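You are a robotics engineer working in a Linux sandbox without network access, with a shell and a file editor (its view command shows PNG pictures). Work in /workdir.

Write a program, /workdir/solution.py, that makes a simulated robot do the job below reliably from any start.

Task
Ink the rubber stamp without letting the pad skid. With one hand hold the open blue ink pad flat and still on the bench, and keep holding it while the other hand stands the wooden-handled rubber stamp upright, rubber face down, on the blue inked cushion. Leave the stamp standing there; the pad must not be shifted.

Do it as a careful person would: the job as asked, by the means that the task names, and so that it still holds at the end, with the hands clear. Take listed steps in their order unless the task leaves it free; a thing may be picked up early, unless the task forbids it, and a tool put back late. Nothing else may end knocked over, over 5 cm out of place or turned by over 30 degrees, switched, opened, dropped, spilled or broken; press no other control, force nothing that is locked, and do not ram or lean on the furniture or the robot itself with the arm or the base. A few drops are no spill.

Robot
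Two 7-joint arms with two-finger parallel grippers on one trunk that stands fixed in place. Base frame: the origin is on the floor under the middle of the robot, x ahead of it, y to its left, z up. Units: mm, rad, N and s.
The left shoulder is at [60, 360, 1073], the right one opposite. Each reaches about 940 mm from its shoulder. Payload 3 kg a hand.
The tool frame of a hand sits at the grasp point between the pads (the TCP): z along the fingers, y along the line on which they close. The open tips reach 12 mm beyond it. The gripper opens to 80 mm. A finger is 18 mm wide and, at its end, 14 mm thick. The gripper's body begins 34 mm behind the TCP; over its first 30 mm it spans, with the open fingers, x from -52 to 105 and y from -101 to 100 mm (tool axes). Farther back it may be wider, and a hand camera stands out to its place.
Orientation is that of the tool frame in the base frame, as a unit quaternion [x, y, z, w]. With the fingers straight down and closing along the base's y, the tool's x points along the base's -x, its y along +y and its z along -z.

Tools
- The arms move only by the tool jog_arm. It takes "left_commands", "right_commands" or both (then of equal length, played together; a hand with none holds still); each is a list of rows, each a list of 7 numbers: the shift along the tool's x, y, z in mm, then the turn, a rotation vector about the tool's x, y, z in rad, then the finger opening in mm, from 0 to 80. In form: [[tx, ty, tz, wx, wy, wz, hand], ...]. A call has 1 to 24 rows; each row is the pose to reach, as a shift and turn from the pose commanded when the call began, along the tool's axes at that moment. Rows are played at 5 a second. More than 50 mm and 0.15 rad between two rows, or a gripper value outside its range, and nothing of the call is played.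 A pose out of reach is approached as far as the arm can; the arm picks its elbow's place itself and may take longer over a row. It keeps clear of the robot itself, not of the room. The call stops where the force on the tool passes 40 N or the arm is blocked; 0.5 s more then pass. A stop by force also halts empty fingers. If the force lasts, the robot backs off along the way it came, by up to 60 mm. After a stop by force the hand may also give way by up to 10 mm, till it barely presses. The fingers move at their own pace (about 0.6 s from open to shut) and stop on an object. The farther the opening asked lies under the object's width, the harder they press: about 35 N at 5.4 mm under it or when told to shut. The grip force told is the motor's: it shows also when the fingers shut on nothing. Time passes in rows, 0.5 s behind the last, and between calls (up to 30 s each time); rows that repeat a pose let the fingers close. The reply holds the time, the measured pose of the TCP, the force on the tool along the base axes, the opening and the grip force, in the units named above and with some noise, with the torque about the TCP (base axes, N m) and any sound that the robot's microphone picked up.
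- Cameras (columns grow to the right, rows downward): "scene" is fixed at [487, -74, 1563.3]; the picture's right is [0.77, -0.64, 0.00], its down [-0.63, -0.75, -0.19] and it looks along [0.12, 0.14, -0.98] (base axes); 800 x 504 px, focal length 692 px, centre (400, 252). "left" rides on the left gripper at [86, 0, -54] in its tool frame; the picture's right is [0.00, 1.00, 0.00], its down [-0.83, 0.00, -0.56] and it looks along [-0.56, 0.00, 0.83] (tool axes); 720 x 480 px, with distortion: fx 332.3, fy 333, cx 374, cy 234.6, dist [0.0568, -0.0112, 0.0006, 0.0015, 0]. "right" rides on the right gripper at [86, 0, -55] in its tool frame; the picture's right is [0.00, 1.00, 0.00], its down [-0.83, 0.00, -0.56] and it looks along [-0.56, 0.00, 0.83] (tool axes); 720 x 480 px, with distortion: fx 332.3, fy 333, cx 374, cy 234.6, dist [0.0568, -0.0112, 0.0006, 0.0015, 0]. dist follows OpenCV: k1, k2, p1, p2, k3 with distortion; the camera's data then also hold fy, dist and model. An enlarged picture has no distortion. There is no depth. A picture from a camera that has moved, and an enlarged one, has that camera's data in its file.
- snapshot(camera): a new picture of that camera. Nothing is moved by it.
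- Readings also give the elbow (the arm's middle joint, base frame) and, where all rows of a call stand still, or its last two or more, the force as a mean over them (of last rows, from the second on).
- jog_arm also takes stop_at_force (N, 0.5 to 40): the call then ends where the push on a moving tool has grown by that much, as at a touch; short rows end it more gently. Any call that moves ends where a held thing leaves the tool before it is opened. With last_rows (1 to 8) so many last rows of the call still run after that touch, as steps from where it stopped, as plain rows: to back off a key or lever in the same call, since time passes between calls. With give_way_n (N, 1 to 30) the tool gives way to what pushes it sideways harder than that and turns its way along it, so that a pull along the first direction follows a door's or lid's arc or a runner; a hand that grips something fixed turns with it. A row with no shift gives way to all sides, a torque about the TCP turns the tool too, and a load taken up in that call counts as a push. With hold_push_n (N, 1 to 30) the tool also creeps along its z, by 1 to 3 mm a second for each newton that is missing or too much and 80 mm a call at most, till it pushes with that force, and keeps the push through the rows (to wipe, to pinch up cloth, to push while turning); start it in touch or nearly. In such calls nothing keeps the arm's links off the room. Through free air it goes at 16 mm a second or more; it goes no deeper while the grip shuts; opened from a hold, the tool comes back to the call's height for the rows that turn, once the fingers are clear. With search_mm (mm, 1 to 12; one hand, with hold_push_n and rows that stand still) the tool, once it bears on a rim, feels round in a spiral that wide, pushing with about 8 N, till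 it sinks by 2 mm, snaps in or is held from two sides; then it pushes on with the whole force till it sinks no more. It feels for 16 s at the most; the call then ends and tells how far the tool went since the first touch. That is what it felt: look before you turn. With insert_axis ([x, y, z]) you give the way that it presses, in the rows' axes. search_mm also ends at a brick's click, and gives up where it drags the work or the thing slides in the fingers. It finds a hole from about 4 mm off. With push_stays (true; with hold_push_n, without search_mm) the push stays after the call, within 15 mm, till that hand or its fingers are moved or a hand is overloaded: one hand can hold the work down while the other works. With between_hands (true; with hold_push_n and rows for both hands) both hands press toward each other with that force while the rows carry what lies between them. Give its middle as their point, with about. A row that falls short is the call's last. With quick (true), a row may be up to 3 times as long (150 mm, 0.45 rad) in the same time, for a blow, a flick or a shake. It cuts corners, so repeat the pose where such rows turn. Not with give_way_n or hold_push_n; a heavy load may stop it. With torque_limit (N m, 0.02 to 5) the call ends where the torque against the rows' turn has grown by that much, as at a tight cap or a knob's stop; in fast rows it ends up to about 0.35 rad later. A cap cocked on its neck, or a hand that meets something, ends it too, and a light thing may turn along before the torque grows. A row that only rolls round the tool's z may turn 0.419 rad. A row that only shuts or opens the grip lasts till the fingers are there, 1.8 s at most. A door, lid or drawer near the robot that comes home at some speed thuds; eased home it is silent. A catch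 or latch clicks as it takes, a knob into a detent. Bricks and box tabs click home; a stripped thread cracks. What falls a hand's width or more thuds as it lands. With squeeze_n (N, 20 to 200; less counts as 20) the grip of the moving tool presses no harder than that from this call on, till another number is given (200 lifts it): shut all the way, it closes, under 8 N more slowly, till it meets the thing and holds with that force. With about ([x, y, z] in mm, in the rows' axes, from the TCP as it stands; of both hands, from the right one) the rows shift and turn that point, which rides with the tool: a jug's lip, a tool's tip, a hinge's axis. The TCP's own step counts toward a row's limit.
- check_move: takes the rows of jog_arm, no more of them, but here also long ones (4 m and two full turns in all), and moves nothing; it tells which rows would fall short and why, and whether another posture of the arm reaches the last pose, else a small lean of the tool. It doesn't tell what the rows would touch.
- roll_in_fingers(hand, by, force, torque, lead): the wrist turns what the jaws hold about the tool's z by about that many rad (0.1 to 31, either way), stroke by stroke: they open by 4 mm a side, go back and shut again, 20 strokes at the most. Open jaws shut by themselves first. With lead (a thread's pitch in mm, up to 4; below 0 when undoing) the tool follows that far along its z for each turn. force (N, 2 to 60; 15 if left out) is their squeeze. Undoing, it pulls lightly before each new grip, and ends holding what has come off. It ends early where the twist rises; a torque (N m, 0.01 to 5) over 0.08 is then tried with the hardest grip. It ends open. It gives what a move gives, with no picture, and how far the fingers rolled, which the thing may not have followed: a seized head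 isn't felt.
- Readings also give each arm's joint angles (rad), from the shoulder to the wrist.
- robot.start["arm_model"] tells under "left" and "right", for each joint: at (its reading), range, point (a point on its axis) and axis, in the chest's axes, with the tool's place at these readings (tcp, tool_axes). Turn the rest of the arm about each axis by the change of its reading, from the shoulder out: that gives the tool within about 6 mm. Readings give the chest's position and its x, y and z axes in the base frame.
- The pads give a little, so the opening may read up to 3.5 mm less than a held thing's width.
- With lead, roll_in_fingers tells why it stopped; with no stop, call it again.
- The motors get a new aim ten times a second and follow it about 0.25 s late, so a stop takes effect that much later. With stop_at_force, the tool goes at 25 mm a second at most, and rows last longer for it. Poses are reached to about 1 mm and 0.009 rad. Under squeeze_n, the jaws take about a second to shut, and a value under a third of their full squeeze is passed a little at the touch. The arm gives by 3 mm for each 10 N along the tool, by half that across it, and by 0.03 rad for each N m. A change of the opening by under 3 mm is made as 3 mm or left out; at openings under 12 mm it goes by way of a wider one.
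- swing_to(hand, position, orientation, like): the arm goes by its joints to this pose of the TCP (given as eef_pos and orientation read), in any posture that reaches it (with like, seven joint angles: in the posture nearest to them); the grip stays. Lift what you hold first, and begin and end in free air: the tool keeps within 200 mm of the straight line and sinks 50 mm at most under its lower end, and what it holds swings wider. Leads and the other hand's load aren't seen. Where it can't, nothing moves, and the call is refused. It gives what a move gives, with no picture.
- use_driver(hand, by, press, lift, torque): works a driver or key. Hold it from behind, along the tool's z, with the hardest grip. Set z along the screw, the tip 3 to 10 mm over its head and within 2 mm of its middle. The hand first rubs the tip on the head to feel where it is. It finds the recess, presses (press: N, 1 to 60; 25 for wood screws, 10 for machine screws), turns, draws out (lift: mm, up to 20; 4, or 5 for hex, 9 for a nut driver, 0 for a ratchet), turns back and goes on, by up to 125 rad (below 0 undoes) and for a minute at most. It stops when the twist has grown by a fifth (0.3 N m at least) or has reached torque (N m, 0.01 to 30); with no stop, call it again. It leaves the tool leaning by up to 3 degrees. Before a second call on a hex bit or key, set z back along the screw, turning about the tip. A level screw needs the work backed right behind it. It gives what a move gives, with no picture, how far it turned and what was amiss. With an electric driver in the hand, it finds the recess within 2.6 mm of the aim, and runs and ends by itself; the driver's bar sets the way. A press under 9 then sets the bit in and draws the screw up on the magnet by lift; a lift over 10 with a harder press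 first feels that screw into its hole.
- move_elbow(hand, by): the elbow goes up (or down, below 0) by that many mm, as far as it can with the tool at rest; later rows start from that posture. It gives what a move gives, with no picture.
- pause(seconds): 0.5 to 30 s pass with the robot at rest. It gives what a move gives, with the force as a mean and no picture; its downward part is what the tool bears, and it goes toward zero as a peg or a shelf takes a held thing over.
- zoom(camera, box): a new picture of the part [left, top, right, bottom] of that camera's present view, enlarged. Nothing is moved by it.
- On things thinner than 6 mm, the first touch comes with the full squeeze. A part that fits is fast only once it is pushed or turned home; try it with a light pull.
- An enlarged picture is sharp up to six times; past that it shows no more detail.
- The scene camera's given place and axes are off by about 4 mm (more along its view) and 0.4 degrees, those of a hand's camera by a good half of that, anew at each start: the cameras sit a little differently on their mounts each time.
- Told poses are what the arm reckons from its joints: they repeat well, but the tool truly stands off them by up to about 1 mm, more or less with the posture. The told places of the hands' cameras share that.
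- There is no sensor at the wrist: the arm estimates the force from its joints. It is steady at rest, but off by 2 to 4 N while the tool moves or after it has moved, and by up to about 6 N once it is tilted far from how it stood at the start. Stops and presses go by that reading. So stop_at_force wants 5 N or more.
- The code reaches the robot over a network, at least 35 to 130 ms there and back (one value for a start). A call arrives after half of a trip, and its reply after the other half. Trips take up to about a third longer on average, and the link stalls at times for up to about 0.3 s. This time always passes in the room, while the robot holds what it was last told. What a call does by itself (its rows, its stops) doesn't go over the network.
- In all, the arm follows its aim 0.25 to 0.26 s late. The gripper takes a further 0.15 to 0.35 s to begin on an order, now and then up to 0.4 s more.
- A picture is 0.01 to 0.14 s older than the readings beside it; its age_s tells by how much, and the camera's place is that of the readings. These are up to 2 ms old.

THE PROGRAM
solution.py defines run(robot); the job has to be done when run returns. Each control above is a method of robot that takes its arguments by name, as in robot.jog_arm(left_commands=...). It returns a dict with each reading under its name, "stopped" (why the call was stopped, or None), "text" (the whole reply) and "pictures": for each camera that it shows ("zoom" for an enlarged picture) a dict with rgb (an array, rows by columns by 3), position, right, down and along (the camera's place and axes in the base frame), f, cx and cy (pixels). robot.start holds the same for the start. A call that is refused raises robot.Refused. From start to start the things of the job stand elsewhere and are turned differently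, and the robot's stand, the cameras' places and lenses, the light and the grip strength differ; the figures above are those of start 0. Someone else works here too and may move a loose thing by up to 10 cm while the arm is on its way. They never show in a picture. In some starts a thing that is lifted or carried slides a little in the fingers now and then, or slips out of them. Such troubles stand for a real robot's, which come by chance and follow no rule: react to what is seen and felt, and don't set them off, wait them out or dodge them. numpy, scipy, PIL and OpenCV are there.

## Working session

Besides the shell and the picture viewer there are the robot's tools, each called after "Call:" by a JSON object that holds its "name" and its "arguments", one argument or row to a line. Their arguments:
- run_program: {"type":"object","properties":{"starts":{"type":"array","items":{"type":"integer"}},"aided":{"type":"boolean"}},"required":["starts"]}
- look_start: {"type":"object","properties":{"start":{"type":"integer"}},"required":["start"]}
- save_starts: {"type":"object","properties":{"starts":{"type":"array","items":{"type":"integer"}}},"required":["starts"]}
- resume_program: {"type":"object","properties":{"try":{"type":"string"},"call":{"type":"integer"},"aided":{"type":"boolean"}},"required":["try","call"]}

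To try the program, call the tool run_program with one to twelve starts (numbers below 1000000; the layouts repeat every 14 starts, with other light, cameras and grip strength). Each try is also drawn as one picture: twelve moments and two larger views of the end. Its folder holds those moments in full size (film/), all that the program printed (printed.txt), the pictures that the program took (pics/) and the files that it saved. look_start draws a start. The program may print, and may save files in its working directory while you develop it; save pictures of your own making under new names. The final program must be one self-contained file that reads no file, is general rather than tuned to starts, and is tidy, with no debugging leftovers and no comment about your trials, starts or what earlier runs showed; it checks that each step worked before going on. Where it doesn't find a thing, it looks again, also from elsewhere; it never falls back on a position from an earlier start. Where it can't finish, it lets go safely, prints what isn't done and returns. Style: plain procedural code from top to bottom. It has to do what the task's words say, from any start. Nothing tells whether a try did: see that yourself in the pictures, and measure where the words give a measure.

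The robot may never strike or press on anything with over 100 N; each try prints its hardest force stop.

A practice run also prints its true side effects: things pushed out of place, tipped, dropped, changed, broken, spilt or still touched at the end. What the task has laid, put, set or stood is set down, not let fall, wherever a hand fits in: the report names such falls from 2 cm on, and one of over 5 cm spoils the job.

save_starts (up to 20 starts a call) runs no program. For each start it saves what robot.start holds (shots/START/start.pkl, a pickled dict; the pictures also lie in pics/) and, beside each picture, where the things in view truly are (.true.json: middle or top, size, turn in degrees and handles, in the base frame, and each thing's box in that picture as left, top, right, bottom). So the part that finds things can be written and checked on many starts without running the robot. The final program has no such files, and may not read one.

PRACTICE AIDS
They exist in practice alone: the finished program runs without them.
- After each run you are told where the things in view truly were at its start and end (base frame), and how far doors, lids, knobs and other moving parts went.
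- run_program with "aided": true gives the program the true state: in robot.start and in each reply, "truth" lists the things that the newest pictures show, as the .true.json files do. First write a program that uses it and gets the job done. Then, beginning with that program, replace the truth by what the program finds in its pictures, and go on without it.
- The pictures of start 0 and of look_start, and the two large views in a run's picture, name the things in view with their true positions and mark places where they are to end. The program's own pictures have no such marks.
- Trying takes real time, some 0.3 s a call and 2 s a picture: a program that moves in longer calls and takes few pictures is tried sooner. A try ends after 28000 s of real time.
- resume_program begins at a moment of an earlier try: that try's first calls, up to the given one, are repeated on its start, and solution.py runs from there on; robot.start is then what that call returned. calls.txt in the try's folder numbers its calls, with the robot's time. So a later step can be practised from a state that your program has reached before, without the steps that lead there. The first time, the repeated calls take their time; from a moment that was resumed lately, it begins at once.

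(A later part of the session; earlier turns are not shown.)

Call:
{"name": "run_program", "arguments": {
  "starts": [212,213,214,215,216,217,218,219,220,221,222,224],
  "aided": true
}}

```text
start 212: the program ran to its end; ended at 131 s after 65 calls; force stops 0; side effects: none; picture: runs/034_start212/film.png
truly, at the start (base frame, mm): ink pad middle [790.0, -49.0, 728.0], turned -89.0 degrees; rubber stamp middle [706.0, 73.0, 759.0], turned -74.0 degrees; ink pad top [754.0, -49.0, 734.0], turned -89.0 degrees; marker pen middle [800.0, -310.0, 729.0], turned 0.0 degrees; based vacuum jug middle [683.0, -548.0, 841.0], turned 78.0 degrees; jug lid middle [679.0, -569.0, 729.0], turned to 0.0 degrees (shut 0.0, open 70.0)
truly, at the end (base frame, mm): ink pad middle [742.0, -74.0, 728.0], turned -87.0 degrees; rubber stamp middle [705.0, -67.0, 773.0], turned -86.0 degrees; ink pad top [706.0, -76.0, 734.0], turned -87.0 degrees; jug base middle [678.0, -572.0, 960.0], turned 78.0 degrees; based vacuum jug middle [683.0, -548.0, 841.0], turned 78.0 degrees; jug lid middle [679.0, -569.0, 729.0], turned to 0.0 degrees (shut 0.0, open 70.0)
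truly, parts that move: jug lid turns from 0 (shut) to 70 (open) degrees: 0 at the start, 0 to 0 on the way, 0 at the end
Setback: test drop
Setback: the pad isn't where it was
Done: the stamp stands on the cushion.

start 213: the program ran to its end; ended at 692 s after 157 calls; force stops 0; side effects: stamp tipped; rubber stamp was let fall 4 cm into its place; picture: runs/034_start213/film.png
truly, at the start (base frame, mm): ink pad middle [709.0, -118.0, 728.0], turned -64.0 degrees; rubber stamp middle [678.0, 46.0, 759.0], turned -131.0 degrees; ink pad top [676.0, -134.0, 734.0], turned -64.0 degrees; jug base middle [678.0, -572.0, 960.0], turned 78.0 degrees; based vacuum jug middle [683.0, -548.0, 841.0], turned 78.0 degrees; marker pen middle [800.0, -310.0, 729.0], turned 0.0 degrees
truly, at the end (base frame, mm): ink pad middle [709.0, -118.0, 728.0], turned -64.0 degrees; rubber stamp middle [623.0, -148.0, 743.0], turned -80.0 degrees; ink pad top [676.0, -134.0, 734.0], turned -64.0 degrees; jug base middle [678.0, -572.0, 960.0], turned 78.0 degrees; based vacuum jug middle [683.0, -548.0, 841.0], turned 78.0 degrees; jug lid middle [679.0, -569.0, 729.0], turned to 0.0 degrees (shut 0.0, open 70.0)
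truly, parts that move: jug lid turns from 0 (shut) to 70 (open) degrees: 0 at the start, 0 to 0 on the way, 0 at the end
Setback: test drop
Setback: the stamp isn't where it was
Setback: the stamp isn't where it was
Setback: the stamp isn't where it was
Setback: the stamp isn't where it was
Setback: the stamp isn't where it was
Setback: the stamp isn't where it was
Setback: the stamp isn't where it was
Setback: the stamp isn't where it was
Setback: the right hand didn't get where it should (stopped in row 3 (right hand): the force on the tool changed by as much as was asked; the commanded pose now lies on the row's line, as far along as the tool got)
Setback: the stamp isn't where it was
Setback: the stamp isn't where it was
Setback: the stamp isn't where it was
Setback: the stamp isn't between the fingers
Setback: the stamp isn't where it was
Not done: the stamp has not been stood on the cushion of the held pad.

start 214: the program ran to its end; ended at 494 s after 171 calls; force stops 0; side effects: none; picture: runs/034_start214/film.png
truly, at the start (base frame, mm): ink pad middle [710.0, -72.0, 728.0], turned -23.0 degrees; rubber stamp middle [647.0, 147.0, 759.0], turned 170.0 degrees; ink pad top [696.0, -105.0, 734.0], turned -23.0 degrees; marker pen middle [750.0, -260.0, 729.0], turned 0.0 degrees; based vacuum jug middle [633.0, -498.0, 841.0], turned 78.0 degrees; jug lid middle [629.0, -519.0, 729.0], turned to 0.0 degrees (shut 0.0, open 70.0)
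truly, at the end (base frame, mm): ink pad middle [705.0, -76.0, 728.0], turned -26.0 degrees; rubber stamp middle [691.0, -106.0, 773.0], turned -26.0 degrees; ink pad top [690.0, -108.0, 734.0], turned -26.0 degrees; jug base middle [628.0, -522.0, 960.0], turned 78.0 degrees; based vacuum jug middle [633.0, -498.0, 841.0], turned 78.0 degrees; jug lid middle [629.0, -519.0, 729.0], turned to 0.0 degrees (shut 0.0, open 70.0); socket wrench middle [638.0, -688.0, 756.0], turned -136.0 degrees
truly, parts that move: jug lid turns from 0 (shut) to 70 (open) degrees: 0 at the start, 0 to 0 on the way, 0 at the end
Setback: test drop
Setback: the stamp didn't meet the bench
Setback: the stamp isn't between the fingers
Setback: the left hand didn't get where it should (stopped in row 6 (left hand): the force on the tool changed by as much as was asked; the commanded pose now lies on the row's line, as far along as the tool got)
Setback: the left hand didn't get where it should (stopped in row 6 (left hand): the force on the tool changed by as much as was asked; the commanded pose now lies on the row's line, as far along as the tool got)
Setback: the stamp isn't between the fingers
Done: the stamp stands on the cushion.

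start 215: the program ran to its end; ended at 362 s after 146 calls; force stops 0; side effects: none; picture: runs/034_start215/film.png
truly, at the start (base frame, mm): ink pad middle [770.0, -71.0, 728.0], turned 113.0 degrees; rubber stamp middle [760.0, 218.0, 759.0], turned 158.0 degrees; ink pad top [803.0, -57.0, 734.0], turned 113.0 degrees; marker pen middle [800.0, -310.0, 729.0], turned 0.0 degrees; based vacuum jug middle [683.0, -548.0, 841.0], turned 78.0 degrees; jug lid middle [679.0, -569.0, 729.0], turned to 0.0 degrees (shut 0.0, open 70.0)
truly, at the end (base frame, mm): ink pad middle [771.0, -71.0, 728.0], turned 114.0 degrees; rubber stamp middle [802.0, -49.0, 773.0], turned 113.0 degrees; ink pad top [804.0, -57.0, 734.0], turned 114.0 degrees; jug base middle [678.0, -572.0, 960.0], turned 78.0 degrees; based vacuum jug middle [683.0, -548.0, 841.0], turned 78.0 degrees; jug lid middle [679.0, -569.0, 729.0], turned to 0.0 degrees (shut 0.0, open 70.0)
truly, parts that move: jug lid turns from 0 (shut) to 70 (open) degrees: 0 at the start, 0 to 0 on the way, 0 at the end
Setback: test drop
Setback: the stamp isn't where it was
Done: the stamp stands on the cushion.

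start 216: the program ran to its end; ended at 110 s after 57 calls; force stops 0; side effects: none; picture: runs/034_start216/film.png
truly, at the start (base frame, mm): ink pad middle [680.0, -55.0, 728.0], turned 85.0 degrees; rubber stamp middle [832.0, 172.0, 759.0], turned 108.0 degrees; ink pad top [716.0, -58.0, 734.0], turned 85.0 degrees; jug base middle [678.0, -472.0, 960.0], turned 78.0 degrees; based vacuum jug middle [683.0, -448.0, 841.0], turned 78.0 degrees; jug lid middle [679.0, -469.0, 729.0], turned to 0.0 degrees (shut 0.0, open 70.0); marker pen middle [800.0, -210.0, 729.0], turned 0.0 degrees; socket wrench middle [688.0, -638.0, 756.0], turned -136.0 degrees
truly, at the end (base frame, mm): ink pad middle [680.0, -55.0, 728.0], turned 85.0 degrees; rubber stamp middle [719.0, -47.0, 773.0], turned -95.0 degrees; ink pad top [716.0, -58.0, 734.0], turned 85.0 degrees; jug base middle [678.0, -472.0, 960.0], turned 78.0 degrees; based vacuum jug middle [683.0, -448.0, 841.0], turned 78.0 degrees; jug lid middle [679.0, -469.0, 729.0], turned to 0.0 degrees (shut 0.0, open 70.0); socket wrench middle [688.0, -638.0, 756.0], turned -136.0 degrees
truly, parts that move: jug lid turns from 0 (shut) to 70 (open) degrees: 0 at the start, 0 to 0 on the way, 0 at the end
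Setback: test drop
Done: the stamp stands on the cushion.

start 217: the program ran to its end; ended at 258 s after 117 calls; force stops 0; side effects: none; picture: runs/034_start217/film.png
truly, at the start (base frame, mm): ink pad middle [735.0, 54.0, 728.0], turned -137.0 degrees; rubber stamp middle [665.0, 294.0, 759.0], turned -148.0 degrees; ink pad top [710.0, 80.0, 734.0], turned -137.0 degrees; marker pen middle [800.0, -260.0, 729.0], turned 0.0 degrees; based vacuum jug middle [683.0, -498.0, 841.0], turned 78.0 degrees; jug lid middle [679.0, -519.0, 729.0], turned to 0.0 degrees (shut 0.0, open 70.0)
truly, at the end (base frame, mm): ink pad middle [745.0, 57.0, 728.0], turned -137.0 degrees; rubber stamp middle [724.0, 80.0, 773.0], turned -138.0 degrees; ink pad top [720.0, 83.0, 734.0], turned -137.0 degrees; jug base middle [678.0, -522.0, 960.0], turned 78.0 degrees; based vacuum jug middle [683.0, -498.0, 841.0], turned 78.0 degrees; jug lid middle [679.0, -519.0, 729.0], turned to 0.0 degrees (shut 0.0, open 70.0)
truly, parts that move: jug lid turns from 0 (shut) to 70 (open) degrees: 0 at the start, 0 to 0 on the way, 0 at the end
Setback: test drop
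Setback: the stamp isn't where it was
Done: the stamp stands on the cushion.

start 218: the program ran to its end; ended at 112 s after 55 calls; force stops 0; side effects: none; picture: runs/034_start218/film.png
truly, at the start (base frame, mm): ink pad middle [837.0, -14.0, 728.0], turned 21.0 degrees; rubber stamp middle [748.0, 164.0, 759.0], turned 130.0 degrees; ink pad top [850.0, -48.0, 734.0], turned 21.0 degrees; based vacuum jug middle [733.0, -498.0, 841.0], turned 78.0 degrees; marker pen middle [850.0, -260.0, 729.0], turned 0.0 degrees; jug lid middle [729.0, -519.0, 729.0], turned to 0.0 degrees (shut 0.0, open 70.0)
truly, at the end (base frame, mm): ink pad middle [837.0, -14.0, 728.0], turned 21.0 degrees; rubber stamp middle [842.0, -53.0, 773.0], turned -161.0 degrees; ink pad top [850.0, -48.0, 734.0], turned 21.0 degrees; jug base middle [728.0, -522.0, 960.0], turned 78.0 degrees; based vacuum jug middle [733.0, -498.0, 841.0], turned 78.0 degrees; jug lid middle [729.0, -519.0, 729.0], turned to 0.0 degrees (shut 0.0, open 70.0)
truly, parts that move: jug lid turns from 0 (shut) to 70 (open) degrees: 0 at the start, 0 to 0 on the way, 0 at the end
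Setback: the stamp isn't between the fingers
Done: the stamp stands on the cushion.

start 219: the program ran to its end; ended at 141 s after 52 calls; force stops 0; side effects: none; picture: runs/034_start219/film.png
truly, at the start (base frame, mm): ink pad middle [729.0, -18.0, 728.0], turned 107.0 degrees; rubber stamp middle [681.0, 209.0, 759.0], turned 120.0 degrees; ink pad top [764.0, -7.0, 734.0], turned 107.0 degrees; marker pen middle [800.0, -260.0, 729.0], turned 0.0 degrees; based vacuum jug middle [683.0, -498.0, 841.0], turned 78.0 degrees; jug lid middle [679.0, -519.0, 729.0], turned to 0.0 degrees (shut 0.0, open 70.0)
truly, at the end (base frame, mm): ink pad middle [728.0, -18.0, 728.0], turned 107.0 degrees; rubber stamp middle [764.0, -8.0, 773.0], turned -72.0 degrees; ink pad top [763.0, -7.0, 734.0], turned 107.0 degrees; jug base middle [678.0, -522.0, 960.0], turned 78.0 degrees; based vacuum jug middle [683.0, -498.0, 841.0], turned 78.0 degrees; jug lid middle [679.0, -519.0, 729.0], turned to 0.0 degrees (shut 0.0, open 70.0)
truly, parts that move: jug lid turns from 0 (shut) to 70 (open) degrees: 0 at the start, 0 to 0 on the way, 0 at the end
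Setback: test drop
Done: the stamp stands on the cushion.

start 220: the program ran to its end; ended at 269 s after 112 calls; force stops 0; side effects: none; picture: runs/034_start220/film.png
truly, at the start (base frame, mm): ink pad middle [731.0, 178.0, 728.0], turned -93.0 degrees; rubber stamp middle [596.0, 242.0, 759.0], turned -70.0 degrees; ink pad top [695.0, 180.0, 734.0], turned -93.0 degrees; marker pen middle [750.0, -210.0, 729.0], turned 0.0 degrees; socket wrench middle [950.0, 110.0, 756.0], turned -10.0 degrees
truly, at the end (base frame, mm): ink pad middle [729.0, 195.0, 728.0], turned -93.0 degrees; rubber stamp middle [693.0, 68.0, 759.0], turned 88.0 degrees; ink pad top [693.0, 197.0, 734.0], turned -93.0 degrees; jug base middle [628.0, -472.0, 960.0], turned 78.0 degrees; based vacuum jug middle [633.0, -448.0, 841.0], turned 78.0 degrees; jug lid middle [629.0, -469.0, 729.0], turned to 0.0 degrees (shut 0.0, open 70.0); marker pen middle [750.0, -210.0, 729.0], turned 0.0 degrees
truly, parts that move: jug lid turns from 0 (shut) to 70 (open) degrees: 0 at the start, 0 to 0 on the way, 0 at the end
Setback: test drop
Setback: the stamp isn't between the fingers
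Setback: the stamp isn't between the fingers
Setback: the right hand didn't get where it should (it fell short)
Setback: the right hand didn't get where it should (it fell short)
Setback: the right hand didn't get where it should (it fell short)
Setback: the right hand didn't get where it should (it fell short)
Setback: the right hand didn't get where it should (it fell short)
Setback: the right hand didn't get where it should (it fell short)
Setback: the right hand didn't get where it should (it fell short)
Setback: the right hand didn't get where it should (it fell short)
Setback: the right hand didn't get where it should (it fell short)
Setback: the right hand didn't get where it should (it fell short)
Setback: the right hand didn't get where it should (it fell short)
Setback: the right hand didn't get where it should (it fell short)
Setback: the right hand didn't get where it should (it fell short)
Not done: the stamp has not been stood on the cushion of the held pad.

start 221: the program ran to its end; ended at 186 s after 89 calls; force stops 0; side effects: none; picture: runs/034_start221/film.png
truly, at the start (base frame, mm): ink pad middle [646.0, -117.0, 728.0], turned 104.0 degrees; rubber stamp middle [739.0, 348.0, 759.0], turned -138.0 degrees; ink pad top [681.0, -108.0, 734.0], turned 104.0 degrees; jug base middle [628.0, -522.0, 960.0], turned 78.0 degrees; based vacuum jug middle [633.0, -498.0, 841.0], turned 78.0 degrees; marker pen middle [750.0, -260.0, 729.0], turned 0.0 degrees; jug lid middle [629.0, -519.0, 729.0], turned to 0.0 degrees (shut 0.0, open 70.0)
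truly, at the end (base frame, mm): ink pad middle [716.0, -167.0, 728.0], turned 99.0 degrees; rubber stamp middle [752.0, -161.0, 773.0], turned 98.0 degrees; ink pad top [751.0, -161.0, 734.0], turned 99.0 degrees; jug base middle [626.0, -534.0, 960.0], turned 77.0 degrees; based vacuum jug middle [631.0, -510.0, 841.0], turned 77.0 degrees; jug lid middle [627.0, -531.0, 729.0], turned to 0.0 degrees (shut 0.0, open 70.0); socket wrench middle [638.0, -688.0, 756.0], turned -136.0 degrees
truly, parts that move: jug lid turns from 0 (shut) to 70 (open) degrees: 0 at the start, 0 to 0 on the way, 0 at the end
Setback: test drop
Setback: the pad isn't where it was
Done: the stamp stands on the cushion.

start 222: the program ran to its end; ended at 144 s after 64 calls; force stops 0; side effects: none; picture: runs/034_start222/film.png
truly, at the start (base frame, mm): ink pad middle [792.0, -76.0, 728.0], turned 86.0 degrees; rubber stamp middle [619.0, 197.0, 759.0], turned 3.0 degrees; ink pad top [828.0, -78.0, 734.0], turned 86.0 degrees; based vacuum jug middle [633.0, -498.0, 841.0], turned 78.0 degrees; marker pen middle [750.0, -260.0, 729.0], turned 0.0 degrees; jug lid middle [629.0, -519.0, 729.0], turned to 0.0 degrees (shut 0.0, open 70.0)
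truly, at the end (base frame, mm): ink pad middle [848.0, -111.0, 728.0], turned 73.0 degrees; rubber stamp middle [880.0, -132.0, 773.0], turned 58.0 degrees; ink pad top [883.0, -122.0, 734.0], turned 73.0 degrees; jug base middle [628.0, -522.0, 960.0], turned 78.0 degrees; based vacuum jug middle [633.0, -498.0, 841.0], turned 78.0 degrees; jug lid middle [629.0, -519.0, 729.0], turned to 0.0 degrees (shut 0.0, open 70.0); socket wrench middle [638.0, -688.0, 756.0], turned -136.0 degrees
truly, parts that move: jug lid turns from 0 (shut) to 70 (open) degrees: 0 at the start, 0 to 0 on the way, 0 at the end; stop button slides from 0 (shut) to 4 (open) mm: -0 at the start, -0 to -0 on the way, -0 at the end; start button slides from 0 (shut) to 4 (open) mm: -0 at the start, -0 to -0 on the way, -0 at the end; speed dial turns from -110 (shut) to 110 (open) degrees: 0 at the start, 0 to 0 on the way, 0 at the end; emergency stop knob slides from 0 (shut) to 8 (open) mm: 0 at the start, 0 to 0 on the way, 0 at the end
Setback: test drop
Setback: the pad isn't where it was
Done: the stamp stands on the cushion.

start 224: the program ran to its end; ended at 127 s after 58 calls; force stops 0; side effects: none; picture: runs/034_start224/film.png
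truly, at the start (base frame, mm): ink pad middle [605.0, 35.0, 728.0], turned 11.0 degrees; rubber stamp middle [762.0, 11.0, 759.0], turned 49.0 degrees; ink pad top [612.0, -1.0, 734.0], turned 11.0 degrees; based vacuum jug middle [633.0, -498.0, 841.0], turned 78.0 degrees; marker pen middle [750.0, -260.0, 729.0], turned 0.0 degrees; jug lid middle [629.0, -519.0, 729.0], turned to 0.0 degrees (shut 0.0, open 70.0)
truly, at the end (base frame, mm): ink pad middle [606.0, 34.0, 728.0], turned 11.0 degrees; rubber stamp middle [613.0, 3.0, 773.0], turned 11.0 degrees; ink pad top [613.0, -1.0, 734.0], turned 11.0 degrees; jug base middle [628.0, -522.0, 960.0], turned 78.0 degrees; based vacuum jug middle [633.0, -498.0, 841.0], turned 78.0 degrees; jug lid middle [629.0, -519.0, 729.0], turned to 0.0 degrees (shut 0.0, open 70.0); socket wrench middle [638.0, -688.0, 756.0], turned -136.0 degrees
truly, parts that move: jug lid turns from 0 (shut) to 70 (open) degrees: 0 at the start, 0 to 0 on the way, 0 at the end
Setback: test drop
Done: the stamp stands on the cushion.
```

```bash
cd /workdir && grep -v "fit.*blue" runs/034_start220/log.txt | sed -n '14,100p' | cut -c1-220
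```

```text
Setback: test drop
[12] 46.3 r n6 [627.5 106.3 931.6] F[0.0 0.0 0.5] w80.0 g0.2 q[0.5 0.6 0.2 1.6 -0.3 0.8 0.9]    
[13] 50.3 r n17 [430.9 -450.9 1051.5] F[-1.2 0.6 -0.1] w80.0 g0.1 q[-0.0 -0.5 -0.2 2.6 -0.1 1.0 -0.2]    
[17] check: every row is in reach
STATE pad [694. 181. 717.] -93 stamp [620. 131. 733.] tilt 90 carrier None
PLAN restand left cost 111 pick [-166.   21.   -4.] set [-150.  -68.  -20.] at [690.  30. 717.]
[18] 83.6 l n24 [639.3 195.0 886.4] F[0.4 1.0 0.2] w80.0 g0.0 q[0.2 0.5 0.0 1.8 0.2 1.1 -2.4]    
[19] 85.4 l n6 [691.3 151.4 793.9] F[1.1 0.3 -1.3] w80.0 g0.0 q[0.3 0.9 0.0 1.3 0.1 1.2 -2.7]    
    fit07 left wood [618.1 131.1 730.2] yaw 114 tilt 74.1 c 0.88 moved [-1.5 -0.1 -2.8] err [-3.8  0.7 -3.2] yaw 1 true tilt 74
[21] 88.8 l n8 [670.1 154.8 749.7] F[1.8 1.0 5.6] w52.0 g0.0 q[0.3 0.8 -0.0 1.7 0.0 0.7 -2.5] {'stop_at_force': 9}   
    fit08 left wood [619.5 131.6 730.2] yaw 113 tilt 74.8 c 0.86 moved [1.5 0.5 0.1] err [-1.9  1.3 -3.5] yaw 0 true tilt 74
[23] 90.3 l n2 [671.3 153.5 750.7] F[-1.8 3.4 11.5] w51.5 g0.1 q[0.4 0.8 -0.0 1.7 0.0 0.8 -2.5] {'stop_at_force': 9}   
[24] 92.1 l n3 [672.1 151.9 749.7] F[0.9 1.5 9.5] w29.7 g34.8 q[0.4 0.8 -0.0 1.7 0.0 0.8 -2.5]    
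[25] 94.0 l n5 [670.4 153.2 789.5] F[1.1 2.0 -1.4] w0.0 g24.6 q[0.4 0.8 -0.0 1.7 0.0 0.9 -2.5]  stopped in row 5 (left hand): the held thing left the tool; the commanded p  
Setback: the stamp isn't between the fingers
[26] 95.8 l n6 [669.9 153.3 913.8] F[-0.1 0.0 -1.2] w0.0 g24.7 q[0.3 0.5 -0.0 1.7 -0.0 1.1 -2.5]    
[27] 101.3 l n24 [448.3 426.9 1040.4] F[0.8 0.0 -0.6] w79.7 g0.1 q[0.0 -0.4 -0.2 2.6 -0.1 1.0 -0.3]    
[28] 102.3 l n2 [430.6 450.6 1049.9] F[0.3 0.0 -0.3] w79.7 g0.1 q[-0.0 -0.5 -0.2 2.6 -0.1 1.0 -0.2]    
[32] check: every row is in reach
STATE pad [692. 189. 717.] -93 stamp [619. 146. 733.] tilt 90 carrier None
PLAN restand left cost 117 pick [-170.   21.   -4.] set [ 45. -68. -20.] at [690.  30. 717.]
[33] 134.0 l n24 [633.3 212.1 890.7] F[0.8 0.4 0.8] w79.7 g0.1 q[0.4 0.5 -0.2 1.8 0.3 1.1 -2.5]    
[34] 136.0 l n7 [692.4 161.9 795.0] F[0.8 0.4 -0.8] w79.7 g0.0 q[0.3 0.9 -0.1 1.3 0.2 1.3 -2.8]    
    fit11 left wood [618.5 146.8 730.2] yaw 108 tilt 74.0 c 0.83 moved [-0.9  1.2 -2.8] err [-2.   1.8 -3.1] yaw -0 true tilt 74
[36] 139.7 l n7 [672.5 164.1 749.6] F[0.4 0.0 2.7] w51.7 g0.4 q[0.4 0.8 -0.1 1.7 0.2 0.7 -2.7] {'stop_at_force': 9} stopped in row 7 (left hand): the force on the tool changed by as much as w  
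    fit12 left wood [619.6 147.1 731.8] yaw 108 tilt 75.3 c 0.88 moved [1.2 0.3 1.7] err [-1.4  1.4 -2.3] yaw 1 true tilt 74
[38] 141.9 l n4 [674.3 163.9 752.1] F[0.9 -1.2 2.9] w51.7 g0.2 q[0.5 0.8 -0.2 1.6 0.1 0.8 -2.7] {'stop_at_force': 9} stopped in row 4 (left hand): the force on the tool changed by as much as w  
[39] 143.7 l n3 [674.2 163.8 751.6] F[1.5 0.0 1.0] w29.9 g35.1 q[0.5 0.8 -0.2 1.6 0.1 0.8 -2.7]    
[40] 145.4 l n5 [674.6 163.5 797.9] F[1.4 0.6 -1.2] w29.9 g35.3 q[0.5 0.8 -0.2 1.7 0.1 0.9 -2.7]    
[41] 150.8 l n24 [686.0 80.1 797.5] F[1.1 0.3 -0.3] w29.9 g35.3 q[0.8 0.8 -0.4 1.7 0.7 0.7 -0.6]    
[42] 154.1 l n13 [692.5 33.7 798.0] F[-0.1 0.4 1.2] w29.9 g34.8 q[1.1 1.0 -0.7 1.6 0.8 0.7 0.8]    
[43] 157.9 l n16 [692.2 33.7 811.5] F[2.4 0.2 -2.1] w29.7 g35.3 q[0.4 1.2 -0.2 1.1 1.3 1.6 0.7]    
    fit13 left wood [690.5  27.9 753.7] yaw -33 tilt 2.3 c 0.95 moved [ 0.5 -1.1  2.4] err [-0.1 -1.6  0.7] yaw 1 true tilt 2
[45] 159.7 l n2 [690.5 34.5 807.1] F[1.9 0.1 -1.0] w0.0 g19.8 q[0.4 1.1 -0.2 1.2 1.4 1.5 0.7]  stopped in row 2 (left hand): the held thing left the tool; the commanded p  
Setback: the stamp isn't between the fingers
[46] 161.6 l n6 [690.5 34.4 931.5] F[3.5 1.2 -1.6] w0.0 g19.9 q[0.4 0.8 -0.2 1.4 1.3 1.6 0.8]    
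[47] 166.2 l n20 [430.8 450.2 1049.3] F[0.9 -1.3 -0.2] w79.8 g0.0 q[0.4 -0.6 -0.6 2.6 -0.4 1.1 0.1]    
[48] 168.1 l n0 [429.9 449.8 1049.7] F[1.3 0.4 1.4] w79.8 g0.1 q[-0.2 -0.5 0.0 2.6 -0.0 1.0 -0.2] {'hand': 'left'}   
[52] check: every row is in reach
STATE pad [693. 198. 717.] -93 stamp [689.  41. 717.] tilt 0 carrier None
PLAN right cost 109 pick [84. 45.  0.] set [12. 45.  0.] hold [-168.   15.   12.] [30. 88. 20.] goal [10.  0. 14.] aside [  -0. -120.    0.] bench 717.0
[53] 189.1 r n22 [685.2 8.1 826.2] F[-2.0 -0.4 0.9] w80.0 g0.1 q[0.3 0.8 0.2 1.7 1.2 0.6 -2.0]    
    fit16 right wood [688.9  41.8 717.5] yaw -21 tilt 0.0 c 0.92 moved [0.2 0.7 0.5] err [-0.1  0.8 -2.5] yaw 0 true tilt 0
[55] 192.4 r n6 [689.8 40.8 777.1] F[-2.6 0.2 0.0] w80.0 g0.0 q[0.3 0.9 0.2 1.5 1.2 0.6 -2.0] {'stop_at_force': 9}   
    fit17 right wood [688.9  41.3 717.2] yaw -22 tilt 0.0 c 0.88 moved [-0.  -0.6 -0.3] err [-0.1  0.3 -2.8] yaw -1 true tilt 0
[57] 193.6 r n1 [687.9 39.5 777.2] F[-2.3 -0.4 0.4] w80.0 g0.2 q[0.3 0.9 0.2 1.5 1.2 0.5 -2.0] {'stop_at_force': 9}   
[58] 195.4 r n3 [687.8 39.7 777.2] F[-2.3 -0.3 0.6] w30.1 g34.6 q[0.3 0.9 0.2 1.5 1.2 0.5 -2.0]    
[59] 196.9 r n4 [687.6 40.0 810.7] F[-1.7 0.2 -1.7] w30.1 g35.2 q[0.3 0.9 0.2 1.6 1.2 0.5 -2.0]    
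[60] 199.8 r n11 [690.8 67.3 809.9] F[-0.1 1.6 0.2] w30.1 g35.1 q[0.9 1.2 -0.2 1.0 2.5 -0.4 -1.9]    
[61] 205.3 l n24 [719.7 212.2 895.2] F[1.5 0.6 0.6] w79.8 g0.0 q[-0.0 0.6 0.2 1.7 0.2 0.9 -2.4]    
[62] 206.9 l n5 [779.0 163.1 861.7] F[1.1 0.4 0.3] w79.8 g0.1 q[0.0 1.0 0.3 1.1 0.1 1.2 -2.7]    
[64] 209.3 l n3 [778.6 162.4 781.6] F[1.2 0.8 -0.4] w79.8 g0.0 q[-0.1 1.2 0.5 1.0 -0.2 1.2 -2.7]    
[68] 211.8 l n3 [778.5 162.3 781.8] F[1.2 0.7 -0.1] w0.0 g27.0 q[-0.1 1.2 0.5 1.0 -0.2 1.2 -2.7]    
[70] 213.3 l n2 [778.5 162.0 759.5] F[-0.1 -0.4 1.2] w0.0 g27.1 q[-0.1 1.2 0.5 1.0 -0.2 1.1 -2.7]    
[71] 216.2 l n14 [779.5 162.4 739.8] F[2.7 0.4 2.0] w0.0 g27.3 q[-0.0 1.3 0.5 0.9 -0.2 1.1 -2.7] {'stop_at_force': 5} stopped in row 11 (left hand): the force on the tool changed by as much as   
[72] 218.4 l n8 [779.2 162.0 738.3] F[1.5 -1.0 7.5] w0.0 g27.6 q[-0.0 1.3 0.5 0.9 -0.2 1.1 -2.7] {'hold_push_n': 8, 'push_stays': True}   
    fit20 right wood [694.2  67.  749.2] yaw -91 tilt 1.7 c 0.91 moved [ 1.1  1.  -0.3] err [ 0.1  0.4 -2.8] yaw 1 true tilt 1
[77] 221.2 r n9 [688.6 94.7 810.7] F[-0.4 1.8 0.1] w30.0 g35.4 q[0.9 1.4 -0.2 0.6 2.7 -0.6 -2.2]   | other F[1.6, -1.1, 7.6] press 8 
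[78] 222.4 r n3 [690.8 67.4 820.0] F[0.7 2.1 -0.7] w30.1 g34.7 q[0.9 1.2 -0.3 1.0 2.7 -0.4 -2.1]   | other F[1.9, -0.2, 7.8] press 8 
[79] 224.2 l n6 [779.0 162.5 859.2] F[0.8 -0.6 -1.3] w0.0 g26.9 q[-0.1 1.1 0.5 1.1 -0.2 1.3 -2.6]    
[80] 229.9 l n24 [488.9 401.2 1015.1] F[2.5 0.5 -0.3] w79.6 g0.2 q[-0.4 -0.3 0.3 2.6 0.1 0.8 -0.7]    
[81] 231.6 l n5 [430.1 449.5 1050.5] F[2.2 0.3 -1.1] w79.6 g0.1 q[-0.5 -0.5 0.2 2.6 0.1 1.0 -0.4]    
Setback: the right hand didn't get where it should (it fell short)
[85] check: right hand would fall short: row 19, 20, 21, 22, 23, 24 (row 19: the arm would meet the other arm; short by 20.0 mm and 0.0 rad; another posture of the arm reaches the last pose)
[86] check: right hand would fall short: row 19, 20, 21, 22, 23, 24 (row 19: joint 6 at its end (1 is at the shoulder); short by 22.0 mm and 0.0 rad; another posture of the arm reaches the last pose)
[87] check: left hand would fall short: row 15, 16, 17, 18, 19, 20, 21, 22, 23, 24 (row 15: joint 1, 7 at its end (1 is at the shoulder); short by 45.0 mm and 1.518 rad; another posture of the arm reaches the last pose)
right hand would fall short: row 19, 20, 21, 22, 23, 24 (row 19: joint 6 at its end (1 is at
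[88] check: left hand would fall short: row 15, 16, 17, 18, 19, 20, 21, 22, 23, 24 (row 15: joint 1, 7 at its end (1 is at the shoulder); short by 45.0 mm and 1.518 rad; another posture of the arm reaches the last pose)
right hand would fall short: row 19, 20, 21, 22, 23, 24 (row 19: joint 6 at its end (1 is at
[89] check: right hand would fall short: row 20, 21, 22, 23, 24 (row 20: joint 6 at its end (1 is at the shoulder); short by 58.0 mm and 0.0 rad; another posture of the arm reaches the last pose)
[90] check: left hand would fall short: row 15 (row 15: the arm would meet the other arm; short by 111.0 mm and 3.77 rad; another posture of the arm reaches the last pose)
right hand would fall short: row 19, 20, 21, 22, 23, 24 (row 19: joint 6 at its end (1 is at the shoulder); short by 32.0 mm and 0.0 rad; an
[91] check: left hand would fall short: row 15, 16, 17, 18, 19, 20, 21, 22, 23, 24 (row 15: the arm would meet the other arm; short by 45.0 mm and 1.588 rad; another posture of the arm reaches the last pose)
right hand would fall short: row 19, 20, 21, 22, 23, 24 (row 19: the arm would meet the other arm; short
[92] check: right hand would fall short: row 19, 20, 21, 22, 23, 24 (row 19: the arm would meet the other arm; short by 30.0 mm and 0.0 rad; another posture of the arm reaches the last pose)
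[93] check: right hand would fall short: row 12, 13, 14, 15 (row 12: joint 5, 6 at its end (1 is at the shoulder); short by 3.0 mm and 0.122 rad; another posture of the arm reaches the last pose)
STATE pad [691. 198. 717.] -94 stamp [694.  68. 759.] tilt 1 carrier right
PLAN none
[94] check: right hand would fall short: row 12, 13, 14, 15 (row 12: joint 5, 6 at its end (1 is at the shoulder); short by 3.0 mm and 0.122 rad; another posture of the arm reaches the last pose)
[95] 250.0 r n14 [690.9 68.5 777.4] F[1.2 2.7 1.2] w30.1 g34.8 q[0.9 1.3 -0.2 0.9 2.4 -0.4 -1.9] {'stop_at_force': 5} stopped in row 7 (right hand): the force on the tool changed by as much as   
[96] 251.2 r n14 [691.4 68.8 777.3] F[0.7 0.3 0.0] w30.0 g34.9 q[0.9 1.3 -0.2 0.9 2.4 -0.4 -1.9] {'stop_at_force': 5} stopped in row 2 (right hand): the force on the tool changed by as much as   
[97] 252.3 r n14 [691.4 68.7 777.3] F[1.7 0.0 0.6] w30.0 g34.8 q[0.9 1.3 -0.2 0.9 2.4 -0.4 -1.9] {'stop_at_force': 5} stopped in row 2 (right hand): the force on the tool changed by as much as   
[98] 253.4 r n14 [691.5 68.3 777.3] F[1.6 1.4 0.3] w30.0 g34.7 q[0.9 1.3 -0.2 0.9 2.4 -0.4 -1.9] {'stop_at_force': 5} stopped in row 2 (right hand): the force on the tool changed by as much as   
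[99] 255.1 r n3 [691.5 68.3 777.2] F[1.4 1.2 -0.6] w56.0 g0.0 q[0.9 1.3 -0.2 0.9 2.4 -0.4 -1.9]    
[100] 256.9 r n6 [690.9 67.7 901.6] F[0.7 1.3 -0.5] w56.0 g0.0 q[0.8 1.0 0.0 1.0 2.3 -0.6 -2.0]    
[101] 259.5 r n17 [562.6 -186.9 973.0] F[-0.4 -0.4 -1.7] w80.0 g0.1 q[0.3 0.3 0.1 1.9 2.9 -0.6 -2.6]    
Setback: the right hand didn't get where it should (it fell short)
```

```bash
cd /workdir && grep "wood\|PLAN\|STATE\|Setb\|stopped" runs/034_start213/log.txt | cut -c1-200 | head -70
```

```text
STATE pad [ 679. -139.  719.] -64 stamp [682.  44. 719.] tilt 0 carrier None
PLAN right cost 64 pick [19. 30.  0.] set [86. 30.  0.] hold [-79.  24.   0.] [-38.  87.  18.] goal [ 0.  0. 14.] aside [  60. -104.    0.] bench 718.9
    fit03 right wood [682.1  44.9 721. ] yaw 49 tilt 0.0 c 0.96 moved [0.6 0.9 2.1] err [ 4.1 -1.1  1. ] yaw -0 true tilt 0
    fit04 right wood [681.6  45.1 720.2] yaw 49 tilt 0.0 c 0.79 moved [-0.5  0.1 -0.8] err [ 3.6 -0.9  0.2] yaw -0 true tilt 0
Setback: test drop
STATE pad [ 679. -139.  720.] -64 stamp [ 663. -113.  736.] tilt 90 carrier None
PLAN restand right cost 110 pick [33. 22.  0.] set [-75. -68.   0.] at [690.  30. 720.]
    fit07 right wood [ 663. -114.  749.] yaw -56 tilt 96.7 c 0.56 moved [-0.5 -0.8 12.8] err [17.8  9.3  1.5] yaw 7 true tilt 110
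Setback: the stamp isn't where it was
STATE pad [ 679. -139.  720.] -64 stamp [ 664. -113.  736.] tilt 90 carrier None
PLAN restand left cost 121 pick [-147.  -40.   -0.] set [-105.   50.    0.] at [690.  30. 720.]
    fit10 left wood [ 646.7 -119.7  723.5] yaw -57 tilt 72.4 c 0.53 moved [-16.9  -6.3 -12.7] err [ 2.6  5.  -7.7] yaw 6 true tilt 110
Setback: the stamp isn't where it was
STATE pad [ 679. -139.  720.] -64 stamp [ 664. -114.  736.] tilt 90 carrier None
PLAN restand left cost 158 pick [32. 22.  0.] set [-120.  -68.    0.] at [720.  30. 720.]
    fit13 left wood [ 661.9 -112.8  747.2] yaw -54 tilt 98.3 c 0.56 moved [-1.7  1.6 11. ] err [17.4  9.8 -1.5] yaw 9 true tilt 110
Setback: the stamp isn't where it was
STATE pad [ 679. -139.  720.] -64 stamp [ 664. -114.  736.] tilt 90 carrier None
PLAN restand right cost 195 pick [32. 22.  0.] set [-75. -68.   0.] at [690.  30. 720.]
    fit16 right wood [ 661.1 -116.1  750.2] yaw -57 tilt 99.5 c 0.58 moved [-2.4 -1.8 14. ] err [16.   7.8  0.8] yaw 6 true tilt 110
Setback: the stamp isn't where it was
STATE pad [ 679. -139.  720.] -64 stamp [ 664. -114.  736.] tilt 90 carrier None
PLAN restand left cost 199 pick [-148.  -40.   -0.] set [-105.   50.    0.] at [690.  30. 720.]
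    fit19 left wood [ 647.8 -124.2  732.1] yaw -62 tilt 81.7 c 0.57 moved [-16.1 -10.1  -4.1] err [ 0.9  2.5 -5.3] yaw 1 true tilt 110
Setback: the stamp isn't where it was
STATE pad [ 679. -139.  720.] -64 stamp [ 664. -115.  736.] tilt 90 carrier None
PLAN restand left cost 40 pick [33.  0.  0.] set [18.  0.  0.] at [720. 240. 736.]
    fit22 left wood [ 659.1 -114.2  738.4] yaw -56 tilt 90.4 c 0.60 moved [-4.5  0.3  2.2] err [13.7  9.  -4.9] yaw 7 true tilt 110
    fit23 left wood [ 664.5 -110.6  742.2] yaw -55 tilt 101.5 c 0.45 moved [5.4 3.6 3.8] err [19.4 13.7 -8.5] yaw 8 true tilt 110
Setback: the stamp isn't where it was
STATE pad [ 679. -139.  720.] -64 stamp [ 663. -114.  736.] tilt 90 carrier None
PLAN restand left cost 58 pick [ 33. -25.   0.] set [-12. -25.   0.] at [720. 240. 736.]
    fit26 left wood [ 652.4 -119.5  730.5] yaw -58 tilt 83.5 c 0.60 moved [-10.5  -5.1  -5.7] err [ 6.9  4.3 -8.1] yaw 5 true tilt 110
Setback: the stamp isn't where it was
STATE pad [ 679. -139.  720.] -64 stamp [ 663. -114.  736.] tilt 90 carrier None
PLAN restand right cost 71 pick [33.  0.  0.] set [-27.   0.   0.] at [ 720. -420.  736.]
    fit29 right wood [ 651.6 -125.4  751.8] yaw -59 tilt 95.1 c 0.70 moved [-11.7 -11.   15.6] err [5.  0.  5.3] yaw 4 true tilt 110
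    fit30 right wood [ 652.4 -125.6  755.6] yaw -62 tilt 104.3 c 0.56 moved [ 0.9 -0.1  3.8] err [6.2 1.4 2.9] yaw 1 true tilt 110
Setback: the stamp isn't where it was
STATE pad [ 679. -139.  720.] -64 stamp [ 665. -113.  736.] tilt 90 carrier None
PLAN restand right cost 138 pick [ 34. -25.   0.] set [-71. -25.   0.] at [ 720. -420.  736.]
    fit33 right wood [ 655.1 -118.   732. ] yaw -57 tilt 86.2 c 0.60 moved [-9.4 -4.9 -4.2] err [ 9.9  5.2 -8.4] yaw 6 true tilt 110
[102] 468.5 r n8 [626.6 -137.9 782.5] F[-1.9 -0.2 1.8] w51.9 g0.1 q[-0.0 0.9 0.5 1.5 -0.5 1.3 0.1] {'stop_at_force': 9} stopped in row 3 (right hand): the force on the tool changed by as much as   
Setback: the right hand didn't get where it should (stopped in row 3 (right hand): the force on the tool changed by as much as was asked; the commanded pose now lies on the row's line, as far along as
STATE pad [ 679. -139.  720.] -64 stamp [ 664. -115.  736.] tilt 90 carrier None
PLAN restand left cost 146 pick [32. 22.  0.] set [17. 22.  0.] at [720. 270. 736.]
    fit36 left wood [ 662.7 -113.5  746.7] yaw -57 tilt 97.8 c 0.56 moved [-1.1  1.  10.5] err [17.4 10.3 -1.6] yaw 7 true tilt 110
Setback: the stamp isn't where it was
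STATE pad [ 679. -139.  720.] -64 stamp [ 664. -114.  736.] tilt 90 carrier None
PLAN restand left cost 158 pick [ 32. -25.   0.] set [ 32. -25.   0.] at [720. 270. 736.]
    fit39 left wood [ 652.1 -120.3  731.2] yaw -59 tilt 82.9 c 0.60 moved [-11.6  -6.   -5. ] err [ 6.4  4.  -7. ] yaw 5 true tilt 110
Setback: the stamp isn't where it was
STATE pad [ 679. -139.  720.] -64 stamp [ 664. -115.  736.] tilt 90 carrier None
PLAN restand left cost 165 pick [-170.  -34.  -17.] set [-170.  -34.  -17.] at [720. 240. 736.]
    fit42 left wood [ 644.9 -105.5  721.3] yaw -45 tilt 81.7 c 0.45 moved [-18.7   9.1 -14.9] err [  5.2  11.6 -16.1] yaw 19 true tilt 110
Setback: the stamp isn't where it was
STATE pad [ 679. -139.  720.] -64 stamp [ 663. -114.  736.] tilt 90 carrier None
PLAN restand left cost 169 pick [-125.  -34.   17.] set [-110.  -34.   17.] at [720. 330. 736.]
    fit45 left wood [ 645.7 -127.7  748.5] yaw -65 tilt 91.3 c 0.65 moved [-17.5 -13.2  12.3] err [-2.6  0.9  4.6] yaw -1 true tilt 110
    fit46 left wood [ 643.7 -127.   753.6] yaw -65 tilt 91.2 c 0.64 moved [-2.   0.7  5. ] err [-4.5  1.2  9.8] yaw -1 true tilt 110
[147] 660.0 l n5 [590.4 -151.6 772.8] F[-2.7 -1.5 -1.9] w0.0 g17.7 q[0.8 1.0 0.0 1.4 -1.0 0.8 -0.8]  stopped in row 3 (left hand): the held thing left the tool; the commanded p  
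Setback: the stamp isn't between the fingers
STATE pad [ 679. -139.  720.] -64 stamp [ 651. -151.  734.] tilt 0 carrier None
PLAN right cost 61 pick [69. 30.  0.] set [86. 30.  0.] hold [-79.  24.   0.] [-38.  87.  18.] goal [ 0.  0. 14.] aside [  60. -104.    0.] bench 720.2
    fit49 right wood [ 654.7 -145.2  744.1] yaw 96 tilt 0.0 c 0.32 moved [3.2 5.9 9.9] err [31.7  2.8 40.1] yaw -4 true tilt 108
Setback: the stamp isn't where it was
```

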